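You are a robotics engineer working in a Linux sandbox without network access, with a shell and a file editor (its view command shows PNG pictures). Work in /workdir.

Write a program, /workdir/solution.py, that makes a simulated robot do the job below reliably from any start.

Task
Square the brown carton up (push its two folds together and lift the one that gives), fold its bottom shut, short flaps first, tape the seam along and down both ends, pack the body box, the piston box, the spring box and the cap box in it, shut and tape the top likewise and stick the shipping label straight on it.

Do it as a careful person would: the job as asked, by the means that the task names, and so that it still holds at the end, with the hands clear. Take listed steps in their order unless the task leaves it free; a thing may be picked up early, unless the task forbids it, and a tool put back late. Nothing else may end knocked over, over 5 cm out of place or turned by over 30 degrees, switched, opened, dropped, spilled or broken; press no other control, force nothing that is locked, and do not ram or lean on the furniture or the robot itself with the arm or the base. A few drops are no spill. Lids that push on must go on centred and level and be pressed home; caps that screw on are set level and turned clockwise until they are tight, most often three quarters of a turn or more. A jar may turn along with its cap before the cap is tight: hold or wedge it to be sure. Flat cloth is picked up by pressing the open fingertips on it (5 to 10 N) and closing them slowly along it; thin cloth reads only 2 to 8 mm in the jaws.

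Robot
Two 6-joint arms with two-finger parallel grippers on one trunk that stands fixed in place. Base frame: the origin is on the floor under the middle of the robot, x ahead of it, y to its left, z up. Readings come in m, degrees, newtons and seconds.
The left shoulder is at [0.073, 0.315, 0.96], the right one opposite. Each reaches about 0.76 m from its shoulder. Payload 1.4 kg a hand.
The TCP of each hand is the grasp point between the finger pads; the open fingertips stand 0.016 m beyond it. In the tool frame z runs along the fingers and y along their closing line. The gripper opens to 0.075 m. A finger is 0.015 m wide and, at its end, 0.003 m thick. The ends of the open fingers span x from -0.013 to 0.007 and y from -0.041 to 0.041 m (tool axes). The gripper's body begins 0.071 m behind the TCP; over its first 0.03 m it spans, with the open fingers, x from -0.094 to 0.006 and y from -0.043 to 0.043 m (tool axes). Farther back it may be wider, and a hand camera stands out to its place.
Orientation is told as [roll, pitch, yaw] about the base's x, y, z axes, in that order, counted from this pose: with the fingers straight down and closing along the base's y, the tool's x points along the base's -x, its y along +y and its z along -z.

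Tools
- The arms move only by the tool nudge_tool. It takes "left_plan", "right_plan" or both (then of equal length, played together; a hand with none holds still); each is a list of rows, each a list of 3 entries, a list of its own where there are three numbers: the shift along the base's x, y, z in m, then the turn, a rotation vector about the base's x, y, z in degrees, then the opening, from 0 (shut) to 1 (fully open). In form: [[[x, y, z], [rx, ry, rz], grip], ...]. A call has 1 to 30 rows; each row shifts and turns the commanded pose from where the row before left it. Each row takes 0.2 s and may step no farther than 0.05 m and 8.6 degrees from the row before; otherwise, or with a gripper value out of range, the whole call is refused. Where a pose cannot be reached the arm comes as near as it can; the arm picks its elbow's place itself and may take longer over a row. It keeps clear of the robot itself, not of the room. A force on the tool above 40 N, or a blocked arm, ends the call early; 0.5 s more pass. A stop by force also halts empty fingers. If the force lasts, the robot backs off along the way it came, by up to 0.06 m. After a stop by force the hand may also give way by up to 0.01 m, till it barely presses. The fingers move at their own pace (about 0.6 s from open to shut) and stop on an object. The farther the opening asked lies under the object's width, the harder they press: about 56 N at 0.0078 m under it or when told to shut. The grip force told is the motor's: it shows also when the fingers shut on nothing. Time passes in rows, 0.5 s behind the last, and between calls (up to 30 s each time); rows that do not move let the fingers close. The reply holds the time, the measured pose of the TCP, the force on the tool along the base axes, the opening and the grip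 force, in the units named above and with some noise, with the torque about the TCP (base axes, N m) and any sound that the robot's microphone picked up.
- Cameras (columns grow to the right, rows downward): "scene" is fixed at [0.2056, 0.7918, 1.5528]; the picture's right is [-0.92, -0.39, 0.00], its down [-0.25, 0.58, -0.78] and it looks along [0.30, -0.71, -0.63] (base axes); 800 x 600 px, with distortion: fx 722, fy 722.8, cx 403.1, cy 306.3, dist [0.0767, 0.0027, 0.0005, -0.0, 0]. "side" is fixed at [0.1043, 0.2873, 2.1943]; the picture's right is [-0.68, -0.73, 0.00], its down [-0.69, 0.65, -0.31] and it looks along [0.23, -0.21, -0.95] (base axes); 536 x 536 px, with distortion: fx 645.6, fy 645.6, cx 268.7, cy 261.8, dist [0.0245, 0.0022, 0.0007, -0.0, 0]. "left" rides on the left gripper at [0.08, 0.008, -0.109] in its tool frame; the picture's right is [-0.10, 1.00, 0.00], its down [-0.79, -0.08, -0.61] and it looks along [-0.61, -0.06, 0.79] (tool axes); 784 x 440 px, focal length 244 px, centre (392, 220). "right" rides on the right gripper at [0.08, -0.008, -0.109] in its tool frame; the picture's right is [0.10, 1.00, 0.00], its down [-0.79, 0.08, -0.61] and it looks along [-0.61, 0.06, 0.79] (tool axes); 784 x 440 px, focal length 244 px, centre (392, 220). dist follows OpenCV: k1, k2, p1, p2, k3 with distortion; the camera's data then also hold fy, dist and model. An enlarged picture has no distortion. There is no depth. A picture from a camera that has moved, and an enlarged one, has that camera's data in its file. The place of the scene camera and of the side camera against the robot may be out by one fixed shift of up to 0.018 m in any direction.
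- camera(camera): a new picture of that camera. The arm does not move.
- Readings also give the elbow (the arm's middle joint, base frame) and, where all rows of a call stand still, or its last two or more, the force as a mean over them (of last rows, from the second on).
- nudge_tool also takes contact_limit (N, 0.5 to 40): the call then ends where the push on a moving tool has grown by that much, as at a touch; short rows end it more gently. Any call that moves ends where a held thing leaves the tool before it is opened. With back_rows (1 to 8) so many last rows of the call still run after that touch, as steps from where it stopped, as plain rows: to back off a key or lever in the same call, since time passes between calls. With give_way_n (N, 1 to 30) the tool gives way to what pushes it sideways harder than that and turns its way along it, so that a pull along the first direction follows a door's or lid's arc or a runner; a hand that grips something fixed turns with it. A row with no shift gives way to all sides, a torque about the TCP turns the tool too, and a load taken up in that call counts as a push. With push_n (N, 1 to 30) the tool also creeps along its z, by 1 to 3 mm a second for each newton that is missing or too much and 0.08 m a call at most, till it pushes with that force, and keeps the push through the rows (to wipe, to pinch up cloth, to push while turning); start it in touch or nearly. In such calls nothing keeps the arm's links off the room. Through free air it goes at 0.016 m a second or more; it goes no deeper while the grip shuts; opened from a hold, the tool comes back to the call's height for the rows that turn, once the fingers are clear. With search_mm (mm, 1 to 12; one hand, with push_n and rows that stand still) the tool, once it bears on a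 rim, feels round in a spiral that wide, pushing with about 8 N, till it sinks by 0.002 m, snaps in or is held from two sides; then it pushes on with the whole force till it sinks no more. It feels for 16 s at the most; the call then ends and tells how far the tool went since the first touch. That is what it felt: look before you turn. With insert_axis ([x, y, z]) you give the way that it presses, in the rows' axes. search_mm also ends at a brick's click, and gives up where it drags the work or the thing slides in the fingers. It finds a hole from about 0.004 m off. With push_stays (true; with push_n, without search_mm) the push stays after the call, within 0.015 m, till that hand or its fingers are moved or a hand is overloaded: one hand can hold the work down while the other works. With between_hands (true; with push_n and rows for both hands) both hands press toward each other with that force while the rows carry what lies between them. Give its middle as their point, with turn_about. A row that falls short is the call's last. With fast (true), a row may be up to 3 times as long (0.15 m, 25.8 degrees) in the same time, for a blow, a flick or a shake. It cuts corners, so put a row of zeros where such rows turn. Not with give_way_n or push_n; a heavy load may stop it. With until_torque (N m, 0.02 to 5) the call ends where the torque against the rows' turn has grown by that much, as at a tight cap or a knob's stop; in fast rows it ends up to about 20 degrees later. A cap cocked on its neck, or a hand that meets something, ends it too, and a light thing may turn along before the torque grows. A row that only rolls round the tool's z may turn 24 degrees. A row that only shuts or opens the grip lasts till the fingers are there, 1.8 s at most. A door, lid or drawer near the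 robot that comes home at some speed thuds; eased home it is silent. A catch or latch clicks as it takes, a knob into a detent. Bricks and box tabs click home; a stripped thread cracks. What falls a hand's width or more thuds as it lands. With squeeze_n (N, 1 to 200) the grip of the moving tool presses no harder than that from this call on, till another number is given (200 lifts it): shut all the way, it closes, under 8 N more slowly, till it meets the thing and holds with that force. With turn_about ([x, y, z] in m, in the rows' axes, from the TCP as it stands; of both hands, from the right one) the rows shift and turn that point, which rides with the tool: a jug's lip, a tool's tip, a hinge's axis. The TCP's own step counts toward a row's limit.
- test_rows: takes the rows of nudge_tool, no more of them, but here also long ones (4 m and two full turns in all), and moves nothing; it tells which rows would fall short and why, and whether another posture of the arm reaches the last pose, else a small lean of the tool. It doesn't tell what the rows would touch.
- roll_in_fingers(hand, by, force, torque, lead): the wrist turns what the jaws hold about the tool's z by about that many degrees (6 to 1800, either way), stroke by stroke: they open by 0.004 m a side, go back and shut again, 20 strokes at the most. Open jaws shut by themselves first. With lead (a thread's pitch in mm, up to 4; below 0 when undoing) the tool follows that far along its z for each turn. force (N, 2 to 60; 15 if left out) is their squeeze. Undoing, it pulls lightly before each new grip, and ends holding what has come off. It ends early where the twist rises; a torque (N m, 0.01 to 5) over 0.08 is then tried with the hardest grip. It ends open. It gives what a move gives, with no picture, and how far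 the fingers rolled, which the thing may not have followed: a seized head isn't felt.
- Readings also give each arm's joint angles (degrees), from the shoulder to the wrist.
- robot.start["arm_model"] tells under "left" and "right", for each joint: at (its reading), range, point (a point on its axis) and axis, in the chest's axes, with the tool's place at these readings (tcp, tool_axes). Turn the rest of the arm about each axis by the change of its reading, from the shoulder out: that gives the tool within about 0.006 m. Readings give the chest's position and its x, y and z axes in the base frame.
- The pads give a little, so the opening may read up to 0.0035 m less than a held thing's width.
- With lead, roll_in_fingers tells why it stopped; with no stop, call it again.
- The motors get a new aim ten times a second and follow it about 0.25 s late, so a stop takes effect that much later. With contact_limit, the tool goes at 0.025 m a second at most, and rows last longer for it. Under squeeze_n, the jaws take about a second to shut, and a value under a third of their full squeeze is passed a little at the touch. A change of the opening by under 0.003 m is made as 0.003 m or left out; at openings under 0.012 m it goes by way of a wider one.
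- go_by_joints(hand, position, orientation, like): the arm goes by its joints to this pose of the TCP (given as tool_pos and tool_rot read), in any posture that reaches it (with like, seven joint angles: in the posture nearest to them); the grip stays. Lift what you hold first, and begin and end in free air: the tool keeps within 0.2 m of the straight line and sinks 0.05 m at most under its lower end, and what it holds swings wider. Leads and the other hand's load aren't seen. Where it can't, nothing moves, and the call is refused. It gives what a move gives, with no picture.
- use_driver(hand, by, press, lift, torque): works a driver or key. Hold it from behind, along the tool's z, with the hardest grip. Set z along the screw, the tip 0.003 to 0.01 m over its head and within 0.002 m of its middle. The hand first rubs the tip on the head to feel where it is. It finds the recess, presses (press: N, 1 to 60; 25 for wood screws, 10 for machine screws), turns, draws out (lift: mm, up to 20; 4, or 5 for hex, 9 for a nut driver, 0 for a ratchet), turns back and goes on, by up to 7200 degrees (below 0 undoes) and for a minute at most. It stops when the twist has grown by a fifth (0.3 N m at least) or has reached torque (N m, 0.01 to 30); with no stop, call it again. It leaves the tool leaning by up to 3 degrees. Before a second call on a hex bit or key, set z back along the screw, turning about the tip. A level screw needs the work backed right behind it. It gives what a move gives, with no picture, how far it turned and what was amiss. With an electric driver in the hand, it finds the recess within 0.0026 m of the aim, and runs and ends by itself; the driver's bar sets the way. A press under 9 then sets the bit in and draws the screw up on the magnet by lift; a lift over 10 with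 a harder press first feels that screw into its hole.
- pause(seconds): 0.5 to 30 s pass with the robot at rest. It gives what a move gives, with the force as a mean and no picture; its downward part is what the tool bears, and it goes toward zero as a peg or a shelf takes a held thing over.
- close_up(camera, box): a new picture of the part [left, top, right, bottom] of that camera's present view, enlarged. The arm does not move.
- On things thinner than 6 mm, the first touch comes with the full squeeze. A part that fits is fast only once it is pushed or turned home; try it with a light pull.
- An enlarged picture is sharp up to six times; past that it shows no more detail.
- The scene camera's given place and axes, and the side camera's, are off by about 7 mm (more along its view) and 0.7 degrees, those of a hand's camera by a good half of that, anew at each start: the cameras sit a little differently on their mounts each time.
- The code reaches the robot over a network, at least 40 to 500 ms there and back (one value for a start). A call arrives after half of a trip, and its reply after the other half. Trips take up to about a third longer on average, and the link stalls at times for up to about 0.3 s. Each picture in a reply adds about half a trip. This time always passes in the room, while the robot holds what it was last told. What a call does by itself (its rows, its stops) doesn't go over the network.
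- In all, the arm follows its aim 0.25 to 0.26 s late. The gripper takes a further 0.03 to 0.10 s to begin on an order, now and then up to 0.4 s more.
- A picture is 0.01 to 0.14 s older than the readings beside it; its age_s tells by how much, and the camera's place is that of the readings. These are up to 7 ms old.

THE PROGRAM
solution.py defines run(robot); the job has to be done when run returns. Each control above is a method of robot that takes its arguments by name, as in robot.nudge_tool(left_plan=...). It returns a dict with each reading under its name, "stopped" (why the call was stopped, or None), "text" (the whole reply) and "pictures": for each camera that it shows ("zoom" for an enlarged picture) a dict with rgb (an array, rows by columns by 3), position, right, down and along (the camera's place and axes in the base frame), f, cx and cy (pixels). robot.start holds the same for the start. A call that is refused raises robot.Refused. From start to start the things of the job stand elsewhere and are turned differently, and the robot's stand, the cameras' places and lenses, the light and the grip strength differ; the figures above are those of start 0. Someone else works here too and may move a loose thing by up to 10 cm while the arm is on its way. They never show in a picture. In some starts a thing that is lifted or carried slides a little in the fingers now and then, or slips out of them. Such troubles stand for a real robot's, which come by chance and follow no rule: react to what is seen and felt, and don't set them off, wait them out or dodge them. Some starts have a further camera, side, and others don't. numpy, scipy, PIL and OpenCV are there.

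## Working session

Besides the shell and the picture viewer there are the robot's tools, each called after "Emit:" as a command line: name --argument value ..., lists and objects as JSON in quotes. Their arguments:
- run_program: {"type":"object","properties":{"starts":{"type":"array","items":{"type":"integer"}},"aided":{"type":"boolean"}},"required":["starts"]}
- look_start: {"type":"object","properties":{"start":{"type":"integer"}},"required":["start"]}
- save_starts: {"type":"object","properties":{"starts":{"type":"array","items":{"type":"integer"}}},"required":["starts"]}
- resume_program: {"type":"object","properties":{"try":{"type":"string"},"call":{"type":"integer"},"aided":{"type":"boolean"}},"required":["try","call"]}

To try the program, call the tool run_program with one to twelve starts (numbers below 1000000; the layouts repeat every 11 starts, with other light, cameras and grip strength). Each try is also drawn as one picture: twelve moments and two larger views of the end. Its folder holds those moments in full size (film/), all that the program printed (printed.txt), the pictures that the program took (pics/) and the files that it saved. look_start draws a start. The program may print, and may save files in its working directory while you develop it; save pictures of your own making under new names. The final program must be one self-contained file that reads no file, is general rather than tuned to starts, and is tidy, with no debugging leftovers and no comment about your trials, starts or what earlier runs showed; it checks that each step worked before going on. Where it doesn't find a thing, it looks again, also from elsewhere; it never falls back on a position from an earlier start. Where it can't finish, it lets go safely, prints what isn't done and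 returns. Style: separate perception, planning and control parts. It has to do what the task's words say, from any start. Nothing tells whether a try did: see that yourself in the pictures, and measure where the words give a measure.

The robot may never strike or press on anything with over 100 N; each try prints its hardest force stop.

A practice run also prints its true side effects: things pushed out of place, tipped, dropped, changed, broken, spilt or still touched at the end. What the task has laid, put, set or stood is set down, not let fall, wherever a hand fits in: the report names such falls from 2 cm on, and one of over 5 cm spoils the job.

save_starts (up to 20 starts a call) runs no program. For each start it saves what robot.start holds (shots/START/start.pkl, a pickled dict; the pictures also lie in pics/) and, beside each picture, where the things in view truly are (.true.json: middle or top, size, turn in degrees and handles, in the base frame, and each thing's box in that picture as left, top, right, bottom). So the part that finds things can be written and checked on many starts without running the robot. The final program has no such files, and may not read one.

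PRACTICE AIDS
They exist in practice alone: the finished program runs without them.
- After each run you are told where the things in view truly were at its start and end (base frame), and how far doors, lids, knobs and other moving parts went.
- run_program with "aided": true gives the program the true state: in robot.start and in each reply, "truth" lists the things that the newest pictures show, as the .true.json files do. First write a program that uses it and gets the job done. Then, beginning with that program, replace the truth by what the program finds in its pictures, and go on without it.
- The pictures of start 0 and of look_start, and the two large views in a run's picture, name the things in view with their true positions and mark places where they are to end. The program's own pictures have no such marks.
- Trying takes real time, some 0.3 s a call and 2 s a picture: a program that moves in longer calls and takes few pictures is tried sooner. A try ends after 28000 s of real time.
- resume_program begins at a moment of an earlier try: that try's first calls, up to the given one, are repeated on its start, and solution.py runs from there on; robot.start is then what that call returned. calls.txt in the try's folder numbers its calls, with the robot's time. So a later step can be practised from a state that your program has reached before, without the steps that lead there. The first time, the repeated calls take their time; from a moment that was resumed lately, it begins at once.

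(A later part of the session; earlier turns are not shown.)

```bash
cd /workdir && cat src/steps.py
```

```text
# ---------------------------------------------------------------------------
# Control: the steps of the job
# ---------------------------------------------------------------------------

GUN_WEIGHT, CARTON_WEIGHT, GOODS_WEIGHT = 3.3, 1.0, 1.0
SPRING_BACK, HOLDS = 56.0, 3


class Packer:
    def __init__(self, arms, world):
        self.arms, self.world = arms, world
        self.stand = self.taping_grasp = None

    def approach(self, grips, **goals):
        """Travel to free poses near the given ones; each goal is a pose and the way to stand off from it."""
        room = self.world.room()
        self.arms.travel(room, **{hand: standing_off(room, hand, *goal, hand_spheres(grips[hand] * FULL_OPENING)) for hand, goal in goals.items()},
                         grips=grips)

    def withdraw(self, **shifts):
        """Take the hands off the work, each about this way."""
        arms, room = self.arms, self.world.room()
        arms.move(**{hand: standing_off(room, hand, arms.goal[hand][0], shift, arms.shape(hand)) for hand, shift in shifts.items()}, step=0.02)

    # The tape gun

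    def take_gun(self, grasp):
        arms, world = self.arms, self.world
        hand = world.gun * grasp
        arms.travel(world.room(), right=hand.shifted(0.075 * Z), grips={'right': GUN_GRIP})
        arms.move(right=hand, step=0.02)
        arms.settle('right', within=0.003)
        arms.set_grip(right=0)
        if not 0.014 < arms.width('right') < 0.03:
            raise Failed('the tape gun is not in the hand')
        self.gun_in_hand = arms.pose('right').inv() * world.gun
        arms.held['right'] = placed(self.gun_in_hand, GUN_SPHERES)
        arms.load['right'] = self.gun_in_hand.p, GUN_WEIGHT
        world.gun = None
        arms.move(right=[arms.pose('right').shifted(0.02 * Z), hand.shifted(0.085 * Z)], step=0.015)

    def put_gun(self, pose):
        arms, world = self.arms, self.world
        hand = pose * self.gun_in_hand.inv()
        arms.travel(world.room(), right=hand.shifted(0.085 * Z))
        arms.move(right=hand.shifted(0.012 * Z), step=0.02)
        arms.settle('right', within=0.004)
        arms.load['right'] = self.gun_in_hand.p, 0.0
        arms.move(right=hand, step=0.005)
        arms.load['right'] = arms.held['right'] = None
        world.gun = pose
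        arms.set_grip(right=GUN_GRIP)
        arms.move(right=hand.shifted(0.075 * Z))

    def turn_gun_round(self):
        """Leave the gun at its stand, where the hand can take it the way round that taping needs."""
        world = self.world
        self.stand, self.taping_grasp = plan_gun_stand(world)
        place, grasp = plan_gun_turn(world, self.taping_grasp)
        self.arms.travel(world.room(), left=REST['left'], grips={'left': 0})
        self.take_gun(grasp)
        self.put_gun(place)
        world.see_gun(self.arms)
        self.take_gun(self.taping_grasp)
        self.put_gun(self.stand)
        world.see_gun(self.arms)

    def put_gun_back(self):
        world = self.world
        place, grasp = plan_gun_turn(world, self.taping_grasp)
        self.arms.travel(world.room(), left=REST['left'])
        world.see_gun(self.arms)
        self.take_gun(self.taping_grasp)
        self.put_gun(place)
        world.see_gun(self.arms)
        self.take_gun(grasp)
        self.put_gun(world.gun_home)
        world.see_gun(self.arms)

    # Squaring the carton up

    def drag_blank(self, goal):
        arms, world = self.arms, self.world
        plan = Dragging.plan(world, goal)
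        arms.travel(world.room(), **{hand: plan.hand(hand, 0, 0.05) for hand in SIDE}, grips={'left': 0, 'right': 0})
        arms.move(**{hand: [plan.hand(hand, 0, 0.005), (plan.hand(hand, 0), -5 * Z)] for hand in SIDE}, step=0.015)
        shares = np.linspace(0, 1, 9)
        ways = {hand: [plan.hand(hand, share) for share in shares] for hand in SIDE}
        arms.move(**{hand: [(b, -5 * Z + 2.2 * (b.p - a.p) / (a.gap(b)[0] + 1e-4)) for a, b in zip(way, way[1:])]
                     for hand, way in ways.items()}, step=0.012)
        here = {hand: arms.pose(hand) for hand in SIDE}
        arms.move(**{hand: [(pose, -3 * Z), pose.shifted(0.05 * Z)] for hand, pose in here.items()})
        world.carton = goal

    def place_blank(self):
        world = self.world
        world.see_carton(self.arms)
        goal = plan_blank(world)
        for _ in range(4):
            distance, angle = (world.carton * Pose(BLANK_MIDDLE)).gap(goal * Pose(BLANK_MIDDLE))
            log('   blank off', distance, angle)  #DEV
            if distance < 0.009 and angle < 4:
                return
            self.drag_blank(goal)
            world.see_carton(self.arms)

    def lift_fold(self, plan, openings):
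        """Lead the right-hand fold along its arc: pushed toward the other fold at first, then round."""
        def force(opening):
            radial = rot(Y, -opening) @ X
            return plan.carton.R @ (min(3.0, 0.5 + opening / 14) * cross(radial, Y) - np.interp(opening, (0, 25, 50, 100), (6, 4.5, 2, 0)) * radial)

        self.arms.point['right'] = OUTER_TIP
        self.arms.move(right=[(plan.fold(opening), force(opening)) for opening in openings], step=0.01)
        self.arms.point['right'] = FINGERTIP

    def pin_blank(self, plan, table):
        """Slide the left fingertips over the lower flap's edge till they meet the upper flap, and press the lower one down."""
        arms, height = self.arms, 0.0068
        for _ in range(3):
            inward = plan.carton.R @ Y
            arms.move([arms.pose('left').shifted(0.016 * Z), plan.pin(-0.012, table + 0.02), plan.pin(-0.012, table + height)], step=0.006)
            arms.settle('left')
            arms.move(plan.pin(0.007, table + height), step=0.004)
            ledge = arms.feel_down('left', drift=0.8 * inward)[0] - TABLE_Z - table
            log('   ledge', ledge)  #DEV
            if 0.0018 < ledge < 0.0062 or DRY:
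                return arms.move(left=(arms.pose('left'), 2 * inward - 15 * Z))
            height += 0.0015 if ledge < 0.004 else -0.0015
            arms.move(left=arms.pose('left').shifted(0.004 * Z - 0.01 * inward))
            self.world.see_carton(arms)
            plan.carton = self.world.carton
        raise Failed('the finger does not find the lower flap')

    def open_blank(self):
        arms, world = self.arms, self.world
        plan, beside = Squaring.plan(world), vec(0.014, 0, 0)
        arms.travel(world.room(), plan.pin(-0.025, 0.06), plan.fold(2, beside + 0.07 * Z), grips={'left': 0, 'right': 1})
        arms.move(plan.pin(-0.025, 0.011), plan.fold(2, beside + 0.012 * Z), step=0.015)
        arms.settle('left', 'right', within=0.003)
        arms.point['right'] = OUTER_TIP
        table, plan.floor = np.subtract(arms.feel_down('left', 'right'), TABLE_Z)
        arms.point['right'] = FINGERTIP
        log('   table', table, plan.floor)  #DEV
        arms.move(right=(plan.fold(2, beside), -Z))
        self.pin_blank(plan, table)
        world.see_carton(arms)
        plan.carton = world.carton
        arms.move(right=(plan.fold(2), plan.carton.R @ vec(-6, 0, -1.5)), step=0.005)
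        if arms.pose('right').gap(plan.fold(2))[0] > 0.02 and not DRY:
            raise Failed('the blank slides away')
        self.lift_fold(plan, np.linspace(2, 30, 6)[1:])
        world.see_carton(arms)
        if world.opening < 8:
            raise Failed('the carton did not open')
        start, last = 30, 138
        for _ in range(3):
            self.lift_fold(plan, np.linspace(start, last, 10)[1:])
            arms.wait(12)
            world.see_carton(arms)  #DEV
            arms.move(right=[plan.fold(opening) for opening in np.linspace(last, 90, 5)[1:]] + [plan.fold(85, (0.025, 0, 0.01))], step=0.02)
            world.see_carton(arms)
            if world.opening > 85:
                break
            start = world.opening - 10
        arms.push(left=-1 * Z)
        arms.move(arms.pose('left').shifted(0.03 * Z).backed(0.04), plan.fold(85, (0.04, 0, 0.05)))
        world.see_carton(arms)

    def square_up(self):
        self.open_blank()

    # Turning the carton over

    def bring(self, x, y, seam, end):
        """Stand the carton here with this end up, if need be by way of other places."""
        world, goal = self.world, standing_pose(x, y, seam, end)
        kind = FlapCarrying if world.goods else FlapSliding
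        anywhere = range(0, 360, 45), [(-0.03, 0.12), (-0.08, 0.08), (-30, 30)]
        plan, mark = kind.plan(world, goal, end)
        if mark < 0.25:
            plan, mark = kind.plan(world, goal, end, *anywhere)
            if mark < 0.15 and not world.standing():
                turn = rot(Z, -42 - heading(-end * world.carton.R[:, 1]))
                handy = Pose(world.carton * BODY_MIDDLE, turn @ world.carton.R) * Pose(-BODY_MIDDLE)
                slide, slide_mark = FlapSliding.plan(world, handy, end, (0,), [(0, 0.08), (-0.05, 0.06), (-8, 10)])
                if slide_mark > mark:
                    self.carry_by_flap(slide)
                    plan, mark = kind.plan(world, goal, end, *anywhere)
            self.carry_by_flap(plan)
            plan, mark = kind.plan(world, goal, end)
        self.carry_by_flap(plan)

    def carry_by_flap(self, plan):
        arms, world, hand = self.arms, self.world, plan.hand_name
        arms.travel(world.room(), **{OTHER[hand]: REST[OTHER[hand]], hand: plan.hand(0, 0, 0.055)}, grips={hand: FLAP_GRIP})
        arms.move(**{hand: plan.hand(0, 0)}, step=0.015)
        arms.settle(hand, within=0.002)
        arms.set_grip(**{hand: 0})
        log('   flap grip', arms.width(hand))  #DEV
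        arms.load[hand] = plan.grasp.inv().p, CARTON_WEIGHT
        arms.move(**{hand: [plan.hand(share) for share in np.linspace(0, 1, 13)]}, step=0.02)
        world.see_carton(arms)  #DEV
        arms.settle(hand, within=0.003)
        arms.load[hand] = None
        arms.move(**{hand: plan.hand(1, -0.001)}, step=0.008)
        world.see_carton(arms)  #DEV
        arms.set_grip(**{hand: FLAP_GRIP})
        arms.move(**{hand: plan.hand(1, 0, 0.05)}, step=0.02)
        world.carton = plan.goal
        self.withdraw(**{hand: -0.025 * plan.hand(1, 0).R[:, 2]})
        world.see_carton(arms)

    def tip_over(self):
        """Lay the carton from its open end on to a short wall."""
        arms, world = self.arms, self.world
        plan, _ = Tipping.plan(world)

        def pinch(stages, squeeze=8.0, **pace):
            hands = [plan.hands(*stage) for stage in stages]
            arms.move([(left, -squeeze * across) for left, _, across in hands], [(right, squeeze * across) for _, right, across in hands], **pace)

        left, right, across = plan.hands(0)
        self.approach({'left': 1, 'right': 1}, left=(left, 0.015 * Z + 0.025 * across), right=(right, 0.015 * Z - 0.025 * across))
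        arms.point = {'left': pad_of(left.R, -across), 'right': pad_of(right.R, across)}
        pinch([(0, 0, 0.008)], 0, step=0.015)
        arms.settle('left', 'right', within=0.002)
        pinch([(0,)], 1.5, step=0.004)
        pinch([(0,)])
        arms.load = {hand: (arms.point[hand], CARTON_WEIGHT / 2) for hand in SIDE}
        for first, last, lift in ((0, 8, 0.0), (8, 30, 0.0), (30, plan.CREST, 0.002), (plan.CREST, 70, 0.002), (70, 90, 0.003)):
            pinch([(tilt, lift) for tilt in np.linspace(first, last, 8)[1:]], step=0.01)
            world.see_carton(arms)  #DEV
            c = plan.body(last) * plan.carton; log('      want', c.p, c.R[:, 0], c.R[:, 1], *[(1000 * ((world.carton * Pose(BODY_MIDDLE)).inv() * arms.tip(h))).round() for h in SIDE])  #DEV
        arms.load = {hand: None for hand in SIDE}
        pinch([(90, -0.005)], step=0.004)
        pinch([(90, -0.003, 0), (90, 0, 0.012)], 0, step=0.008)
        arms.point = {hand: FINGERTIP for hand in SIDE}
        world.carton, across = plan.body(90) * plan.carton, plan.hands(90)[2]
        self.withdraw(left=0.015 * Z + 0.02 * across, right=0.015 * Z - 0.02 * across)
        world.see_carton(arms)

    # Folding

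    def reach_flaps(self, plan, **radii):
        arms = self.arms
        starts = {hand: plan.hand(hand, 0, 0.008, radii.get(hand)) for hand in SIDE}
        self.approach({hand: opening / FULL_OPENING for hand, opening in plan.OPENINGS.items()}, **{hand: (pose, 0.02 * plan.rim.R @ plan.way(hand)) for hand, pose in starts.items()})
        arms.move(**starts, step=0.012)
        arms.settle('left', 'right', within=0.003)

    def bend(self, plan, hands, steady=None, fold=-8):
        """Fold the flaps of these hands, always aiming a little beyond where they have got to.
        `steady` holds the pose and the force of the other hand if that stays; it takes up the push."""
        arms = self.arms
        shift, strength, axis, higher = np.zeros(3), 0.9, plan.rim.R @ plan.AXIS, dict.fromkeys(hands, 0.0)
        for _ in range(40):
            goal = min(fold + 12, plan.last)
            keys = {hand: (plan.hand(hand, goal, 0, plan.radius(goal) + higher[hand]).shifted(shift),
                           strength * np.clip(goal / 20, 0, 1) * plan.push(hand, (fold + goal) / 2)) for hand in hands}
            if steady:
                push = axis @ keys[hands[0]][1]
                keys[OTHER[hands[0]]] = steady[0], steady[1] - push * axis - 0.6 * max(0.0, abs(push) - 4) * Z
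            if not arms.move(**keys, hold=15 if strength > 2 else 0):
                break
            if steady:
                shift = axis * (axis @ (arms.touch(OTHER[hands[0]]) - steady[0] * FINGERTIP))
            reached = {hand: plan.reached(hand, arms.touch(hand) - shift) for hand in hands}
            higher = {hand: np.clip(0.8 * higher[hand] + 0.6 * reached[hand][1], -0.008, 0.012) for hand in hands}
            fold = np.mean([reached[hand][0] for hand in hands])
            strength = np.clip(strength + 0.018 * (goal - fold), 0.5, 2.7)
            if strength > 2: self.world.see_carton(arms)  #DEV
            log('        goal', goal, 'fold', fold, 'shift', round(1000 * (shift @ axis)), 'strength', strength, 'low', [round(1000 * r[1]) for r in reached.values()])  #DEV
            if fold > goal + 15 and strength < 1.2 and not DRY:
                raise Failed('the fingers miss the flap')
            if fold > plan.last - 5:
                return
        raise Failed('a flap does not fold')

    def fold_short_flaps(self):
        arms, world = self.arms, self.world
        last = 143 if rim_of(world.carton)[1] < 0 else 138
        plan, _ = ShortFolding.plan(world, last)
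        self.reach_flaps(plan)
        self.bend(plan, list(SIDE))
        for k in range(HOLDS):
            if k:
                self.bend(plan, list(SIDE), fold=78)
            arms.wait(3)
            arms.move(*([plan.hand(hand, fold) for fold in np.linspace(last, 68, 5)[1:]] for hand in SIDE), step=0.006)
            world.see_carton(arms)  #DEV
        world.flaps.update({upper_flap(world.carton, way): last - SPRING_BACK for way in (X, -X)})
        self.withdraw(left=0.02 * Z, right=0.02 * Z)
        world.see_carton(arms)

    def fold_long_flaps(self):
        arms, world = self.arms, self.world
        plan, _ = LongFolding.plan(world, 90)
        self.reach_flaps(plan, left=plan.BRACE)
        self.bend(plan, ['right'], (plan.hand('left', 8, 0, plan.BRACE), NO_FORCE))
        inward = -plan.rim.R @ plan.way('right')
        arms.push(left=NO_FORCE, right=-8 * Z)
        hook = arms.pose('right')
        hook = hook.shifted((FULL_OPENING - plan.HOOK) / 2 * np.sign(hook.R[:, 1] @ inward) * hook.R[:, 1])
        arms.move((arms.pose('left'), -4 * inward), (hook, 4 * inward - 8 * Z), {'right': plan.HOOK / FULL_OPENING}, step=0.005)
        world.see_carton(arms)  #DEV
        arms.move(arms.pose('left').shifted(0.006 * inward), (arms.pose('right'), -9 * Z), step=0.012)
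        world.see_carton(arms)
        plan.rim = rim_of(world.carton)[0]
        arms.move(plan.hand('left', 0, 0.006), step=0.012)
        self.bend(plan, ['left'], (arms.pose('right'), -9 * Z))
        arms.push(left=-9 * Z, right=-9 * Z)
        world.see_carton(arms)
        plan.rim = rim_of(world.carton)[0]
        arms.wait(12)
        arms.move(left=[plan.hand('left', fold, 0.004) for fold in (70, 50, 30)], step=0.015)
        world.flaps.update({upper_flap(world.carton, plan.way(hand)): fold for hand, fold in (('left', 45), ('right', 90))})
        world.see_carton(arms)
        self.withdraw(left=plan.rim.R @ (0.02 * plan.way('left') + 0.015 * Z))
        arms.travel(world.room(), left=plan.seam_hand(40, 0.012)[0].shifted(0.015 * Z), grips={'left': SEAM_OPENING / FULL_OPENING})
        extra = {}
        for fold in np.linspace(40, 90, 6):
            pose, push = plan.seam_hand(fold)
            arms.steer({'left': (pose, 6.0 * push * max(0, fold - 52) / 38)}, extra, 4.0)
        world.see_carton(arms)  #DEV
        self.seam_hold = plan.seam_hand(90)[0]
        arms.move(left=(self.seam_hold, -15 * Z))
        world.flaps.update({upper_flap(world.carton, way): 90 for way in (Y, -Y)})
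        arms.push(right=NO_FORCE)
        arms.move(right=arms.pose('right').shifted(0.008 * Z - 0.012 * inward))
        self.withdraw(right=0.035 * Z - 0.02 * inward)
        world.see_carton(arms)

    # Packing

    def take_goods(self, name, grasp):
        arms, world = self.arms, self.world
        hand = world.goods[name] * grasp
        arms.travel(world.room(), left=hand.shifted(0.05 * Z), grips={'left': GOODS_WIDE / FULL_OPENING})
        arms.move(left=hand, step=0.015)
        arms.settle('left', within=0.002)
        arms.move(grips={'left': 0}, hold=5, squeeze_n=40)
        if not 0.04 < arms.width('left') < 0.054 and not DRY:
            raise Failed('the %s is not in the hand' % name)
        del world.goods[name]
        arms.held['left'], arms.load['left'] = placed(grasp.inv(), GOODS_SPHERES), (grasp.inv().p, GOODS_WEIGHT)
        arms.move(left=hand.shifted(0.055 * Z), step=0.015)

    def leave_goods(self, hand, sink, opening):
        """From this pose, lower the held box on to what is under it and let go."""
        arms = self.arms
        arms.settle('left', within=0.002)
        arms.held['left'] = arms.load['left'] = None
        arms.move(left=hand.shifted(-sink * Z), step=0.005)
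        arms.move(grips={'left': opening / FULL_OPENING}, hold=2, squeeze_n=200)

    def pack(self, name, quarter):
        arms, world = self.arms, self.world
        plan, _ = Packing.plan(world, name, quarter)
        facing, mark = plan_goods_grasp(world, name, plan.hold)
        if mark < 0.2:
            place, grasp = plan_goods_turn(world, name, plan.hold)
            self.take_goods(name, grasp)
            arms.move(left=[(place * grasp).shifted(lift * Z) for lift in (0.055, 0.008)], step=0.02)
            self.leave_goods(arms.goal['left'][0], 0.009, GOODS_WIDE)
            arms.move(left=(place * grasp).shifted(0.05 * Z))
            world.goods[name] = place
            world.see_goods(arms)
            facing, mark = plan_goods_grasp(world, name, plan.hold)
        self.take_goods(name, goods_grasp(facing, *plan.hold))
        way = [plan.box(share) * plan.grasp for share in np.linspace(0, 1, 7)]
        arms.travel(world.room(), left=way[0].shifted(0.01 * Z))
        arms.move(left=way[:2], step=0.015)
        arms.settle('left', within=0.002)
        arms.move(left=way[2:], step=0.012)
        zoom(arms, 'side', world.carton * BODY_MIDDLE + 0.07 * Z, 0.17, 'z%03d' % _N[0])  #DEV
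        self.leave_goods(way[-1], plan.HOVER + 0.002, GOODS_NARROW)
        world.goods[name] = plan.rest
        arms.move(left=way[:0:-1], step=0.02)
        log('      want', plan.rest.p)  #DEV
        world.see_goods(arms)
        world.see_carton(arms)

    def pack_all(self):
        self.arms.travel(self.world.room(), right=REST['right'])
        names = sorted(GOODS, key=lambda name: np.linalg.norm(self.world.goods[name].p - arm_base('left')))
        for name, quarter in zip(names, itertools.product((1, -1), repeat=2)):
            self.pack(name, quarter)
        self.world.goods = {}

    # Taping

    def roll(self, plan, *stations, step=0.006, **keys):
        """Lead the roller through stations (place, height, force in the rim's axes). Gives its miss at the last one."""
        way = [(plan.hand(place, height), plan.rim.R @ force) for place, height, force in stations]
        if not self.arms.move(right=way, step=step, **keys):
            raise Failed('the tape gun was stopped')
        place = plan.rim.inv() * self.arms.tip('right')
        miss = place - plan.shift - (stations[-1][0], 0, stations[-1][1])
        plan.shift[1] = np.clip(plan.shift[1] - 0.6 * place[1], -0.01, 0.01)
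        log('        roller', 1000 * place, 'shift', 1000 * plan.shift)  #DEV
        if np.linalg.norm(miss) > 0.02 and not DRY:
            raise Failed('the roller has left its way')
        return miss

    def tape_far_end(self, plan):
        """Roll the tape up the far end and on to the top. The roller takes the corner lightly, or it would jump."""
        arms, wall, top, foot = self.arms, -plan.END, plan.TOP, -plan.DROP
        arms.travel(self.world.room(), right=plan.hand(wall - 0.025, foot + 0.03))
        arms.move(right=plan.hand(wall - 0.012, foot), step=0.015)
        arms.settle('right', within=0.002)
        hold, force = arms.goal['left']
        self.roll(plan, (wall, foot, 2 * X))
        arms.heard('rip')
        for press in (4.5, 6.0):
            plan.shift[0] += self.roll(plan, (wall, foot, press * X), (wall, -0.015, press * X), left=(hold, force - 2 * plan.rim.R[:, 0]))[0]
            if arms.heard('rip') or DRY:
                break
            self.roll(plan, (wall, foot, X))
        else:
            raise Failed('the tape does not take')
        self.roll(plan, (wall, -0.015, 1.5 * X), left=(hold, force))
        self.roll(plan, (wall - 0.002, -0.003, NO_FORCE), (wall, top + 0.003, NO_FORCE), (wall + 0.01, top + 0.008, NO_FORCE), (wall + 0.022, top + 0.006, NO_FORCE))
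        arms.settle('right', within=0.002)
        if self.roll(plan, (wall + 0.024, top, -2.5 * Z))[0] < -0.008:
            raise Failed('the roller is not on the top')
        plan.shift[2] += self.roll(plan, (wall + 0.027, top, -5 * Z), (-0.05, top, -6.5 * Z))[2]

    def tape_near_end(self, plan):
        """Take the roller round the near corner, roll the tape down that end and tip the blade into it."""
        arms, wall, top, foot = self.arms, plan.END, plan.TOP, -plan.DROP
        hold, force = arms.goal['left']
        plan.shift[2] += self.roll(plan, (wall - 0.024, top, -Z))[2]
        self.roll(plan, (wall - 0.01, top + 0.004, -0.5 * Z), (wall + 0.004, top, NO_FORCE), (wall + 0.009, -0.004, NO_FORCE), (wall + 0.009, -0.022, NO_FORCE))
        arms.settle('right', within=0.002)
        plan.shift[0] += self.roll(plan, (wall, -0.022, -2 * X))[0]
        self.roll(plan, (wall, -0.023, -4.5 * X), (wall, -0.04, -4.5 * X), left=(hold, force + 2 * plan.rim.R[:, 0]))
        self.roll(plan, (wall, foot, -4.5 * X))
        self.watch()  #DEV
        arms.heard('snap')
        for tilt in (46, 40, 34, 28):
            arms.move(right=(plan.hand(wall + 0.0004 * (46 - tilt), foot, tilt), -4.5 * plan.rim.R[:, 0]), turn=3)
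            log('        tilt', tilt, 1000 * (plan.rim.inv() * arms.tip('right')))  #DEV
            if arms.heard('snap') or DRY:
                break
        else:
            raise Failed('the tape is not cut')
        arms.push(left=force, right=NO_FORCE)
        arms.move(right=[plan.hand(wall + 0.03, foot, tilt), plan.hand(wall + 0.035, top + 0.025, tilt)], step=0.015)

    def tape_seam(self):
        arms, world = self.arms, self.world
        self.take_gun(self.taping_grasp)
        plan, _ = Taping.plan(world, self.gun_in_hand.inv(), self.seam_hold)
        arms.point['right'] = self.gun_in_hand * ROLLER
        self.tape_far_end(plan)
        arms.push(left=-2 * Z)
        lifted = arms.pose('left').shifted(0.03 * Z)
        arms.move(left=[lifted, plan.steady.shifted(0.03 * Z), plan.steady.shifted(0.004 * Z), (plan.steady, -14 * Z)], grips={'left': 0}, step=0.02)
        for place, press in ((0.0, 6.5), (0.05, 6.0), (plan.END - 0.024, 5.0)):
            self.roll(plan, (place, plan.TOP, -press * Z))
        self.tape_near_end(plan)
        arms.point['right'] = FINGERTIP
        arms.push(left=-1 * Z)
        arms.move(left=arms.pose('left').shifted(0.05 * Z))
        self.put_gun(self.stand)
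        self.watch()  #DEV

    # The label

    def take_label(self, plan):
        arms, gap = self.arms, plan.GAP
        arms.travel(self.world.room(), REST['left'], plan.taking(-0.025, 0.02, gap), {'left': 0, 'right': gap / FULL_OPENING})
        arms.move(right=[plan.taking(-0.02, -0.005, gap), plan.taking(0, -0.007, gap)], step=0.008)
        arms.settle('right')
        tab = [plan.TAB * (Y - rot(X, -slope) @ Y)[1:] for slope in (0.4 * plan.pitches[0], 0.8 * plan.pitches[0], plan.pitches[0])]
        arms.move(right=[plan.taking(*place, gap) for place in tab[:2]], step=0.004)
        self.look_label()  #DEV
        arms.move(right=plan.taking(*tab[2]), grips={'right': 0}, step=0.005, hold=3)
        self.look_label()  #DEV
        arms.move(right=[plan.taking(0.015, 0.07), plan.taking(0.02, 0.11)], step=0.008)
        arms.held['right'] = np.array([(x, 0, z, 0.02) for x in (-0.02, 0.02) for z in (0.04, 0.07, 0.1)])

    def lay_label(self, plan):
        arms, hanging = self.arms, plan.pitches[1] + 14
        arms.travel(self.world.room(), right=plan.laying(hanging, 0.04))
        arms.move(right=plan.laying(hanging, 0.012), step=0.01)
        arms.settle('right')
        self.look_label()  #DEV
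        arms.held['right'] = None
        arms.move(right=[plan.laying(slope) for slope in np.linspace(hanging, 0, 6)], step=0.004)
        self.look_label()  #DEV
        arms.travel(self.world.room(), left=plan.rub(-0.03, plan.PIN + 0.015, 0.03))
        arms.move(left=[plan.rub(0, plan.PIN, 0.012), plan.rub(0, plan.PIN, 0.003), (plan.rub(0, plan.PIN), -6 * Z)], step=0.008, hold=3)
        self.look_label()  #DEV
        freed = plan.laying(0, 0, 0.014)
        arms.move(right=freed, grips={'right': 0.014 / FULL_OPENING}, hold=3)
        arms.move(right=freed.shifted(plan.goal.R @ vec(0, -0.035, -0.004)), step=0.003)
        self.look_label()  #DEV
        arms.move(right=arms.goal['right'][0].shifted(plan.goal.R @ vec(0.03, -0.01, 0.015)))
        arms.travel(self.world.room(), right=REST['right'])
        self.look_label()  #DEV

    def press_label(self, plan):
        """Press the label on spot by spot; rubbing would drag the carton along."""
        arms = self.arms
        arms.push(left=NO_FORCE)
        arms.move(left=arms.pose('left').shifted(0.01 * Z))
        for side in (1, -1):
            spots = [(0.02 * side, side * y) for y in np.linspace(0.0475, -0.0475, 6)]
            for spot in spots:
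                arms.move(left=[plan.rub(*spot, 0.008), plan.rub(*spot), (plan.rub(*spot), -5 * Z), (plan.rub(*spot), -5 * Z), plan.rub(*spot, 0.008)], step=0.012)
        self.withdraw(left=0.04 * Z)
        self.look_label()  #DEV

    def stick_label(self):
        plan = Labelling.plan(self.world, rim_of(self.world.carton)[0].shifted(CARD * Z))
        log('   label goal', plan.goal.p, heading(plan.goal.R[:, 0]))  #DEV
        self.take_label(plan)
        self.lay_label(plan)
        self.press_label(plan)

    # The whole job

    def shut_end(self, end):
        self.fold_short_flaps()
        self.mark('short%d' % end)  #DEV
        self.bring(*Taping.place(self.world, self.taping_grasp, end))
        self.mark('turned%d' % end)  #DEV
        self.fold_long_flaps()
        self.mark('long%d' % end)  #DEV
        self.tape_seam()

    def stand_up(self):
        self.bring(*work_place(self.world, -1))

    def turn_over(self):
        self.tip_over()
        self.mark('over')  #DEV
        self.bring(*work_place(self.world, 1))

    def steps(self):
        return [('gun', self.turn_gun_round), ('blank', self.place_blank), ('square', self.square_up), ('up', self.stand_up),
                ('bottom', lambda: self.shut_end(-1)), ('placed', self.turn_over), ('packed', self.pack_all), ('top', lambda: self.shut_end(1)),
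                ('label', self.stick_label), ('home', self.put_gun_back), ('rest', lambda: self.arms.travel(self.world.room(), **REST))]

    def mark(self, name):  #DEV
        CP[0](name)  #DEV

    def look_label(self):  #DEV
        self.arms.picture('side'); t = T['shipping label']; log('   label', t.get('centre'), t.get('yaw'), t.get('tilt'), t.get('foot_top_z'))  #DEV
        zoom(self.arms, 'scene', np.array(t['centre']), 0.1, 'z%03d' % _N[0])  #DEV

    def watch(self, name=None):  #DEV
        arms = self.arms; self.world.see_carton(arms); t = T.get('red tape gun', {'centre': Z}); g = arms.pose('right') * self.gun_in_hand  #DEV
        log('      gun true-FK', np.subtract(t['centre'], g.p), 'roller in rim', rim_of(self.world.carton)[0].inv() * (g * ROLLER), [k for k in T if 'tape' in k])  #DEV
        zoom(arms, 'scene', self.world.carton * BODY_MIDDLE + 0.07 * Z, 0.17, 'z%03d' % _N[0])  #DEV
```

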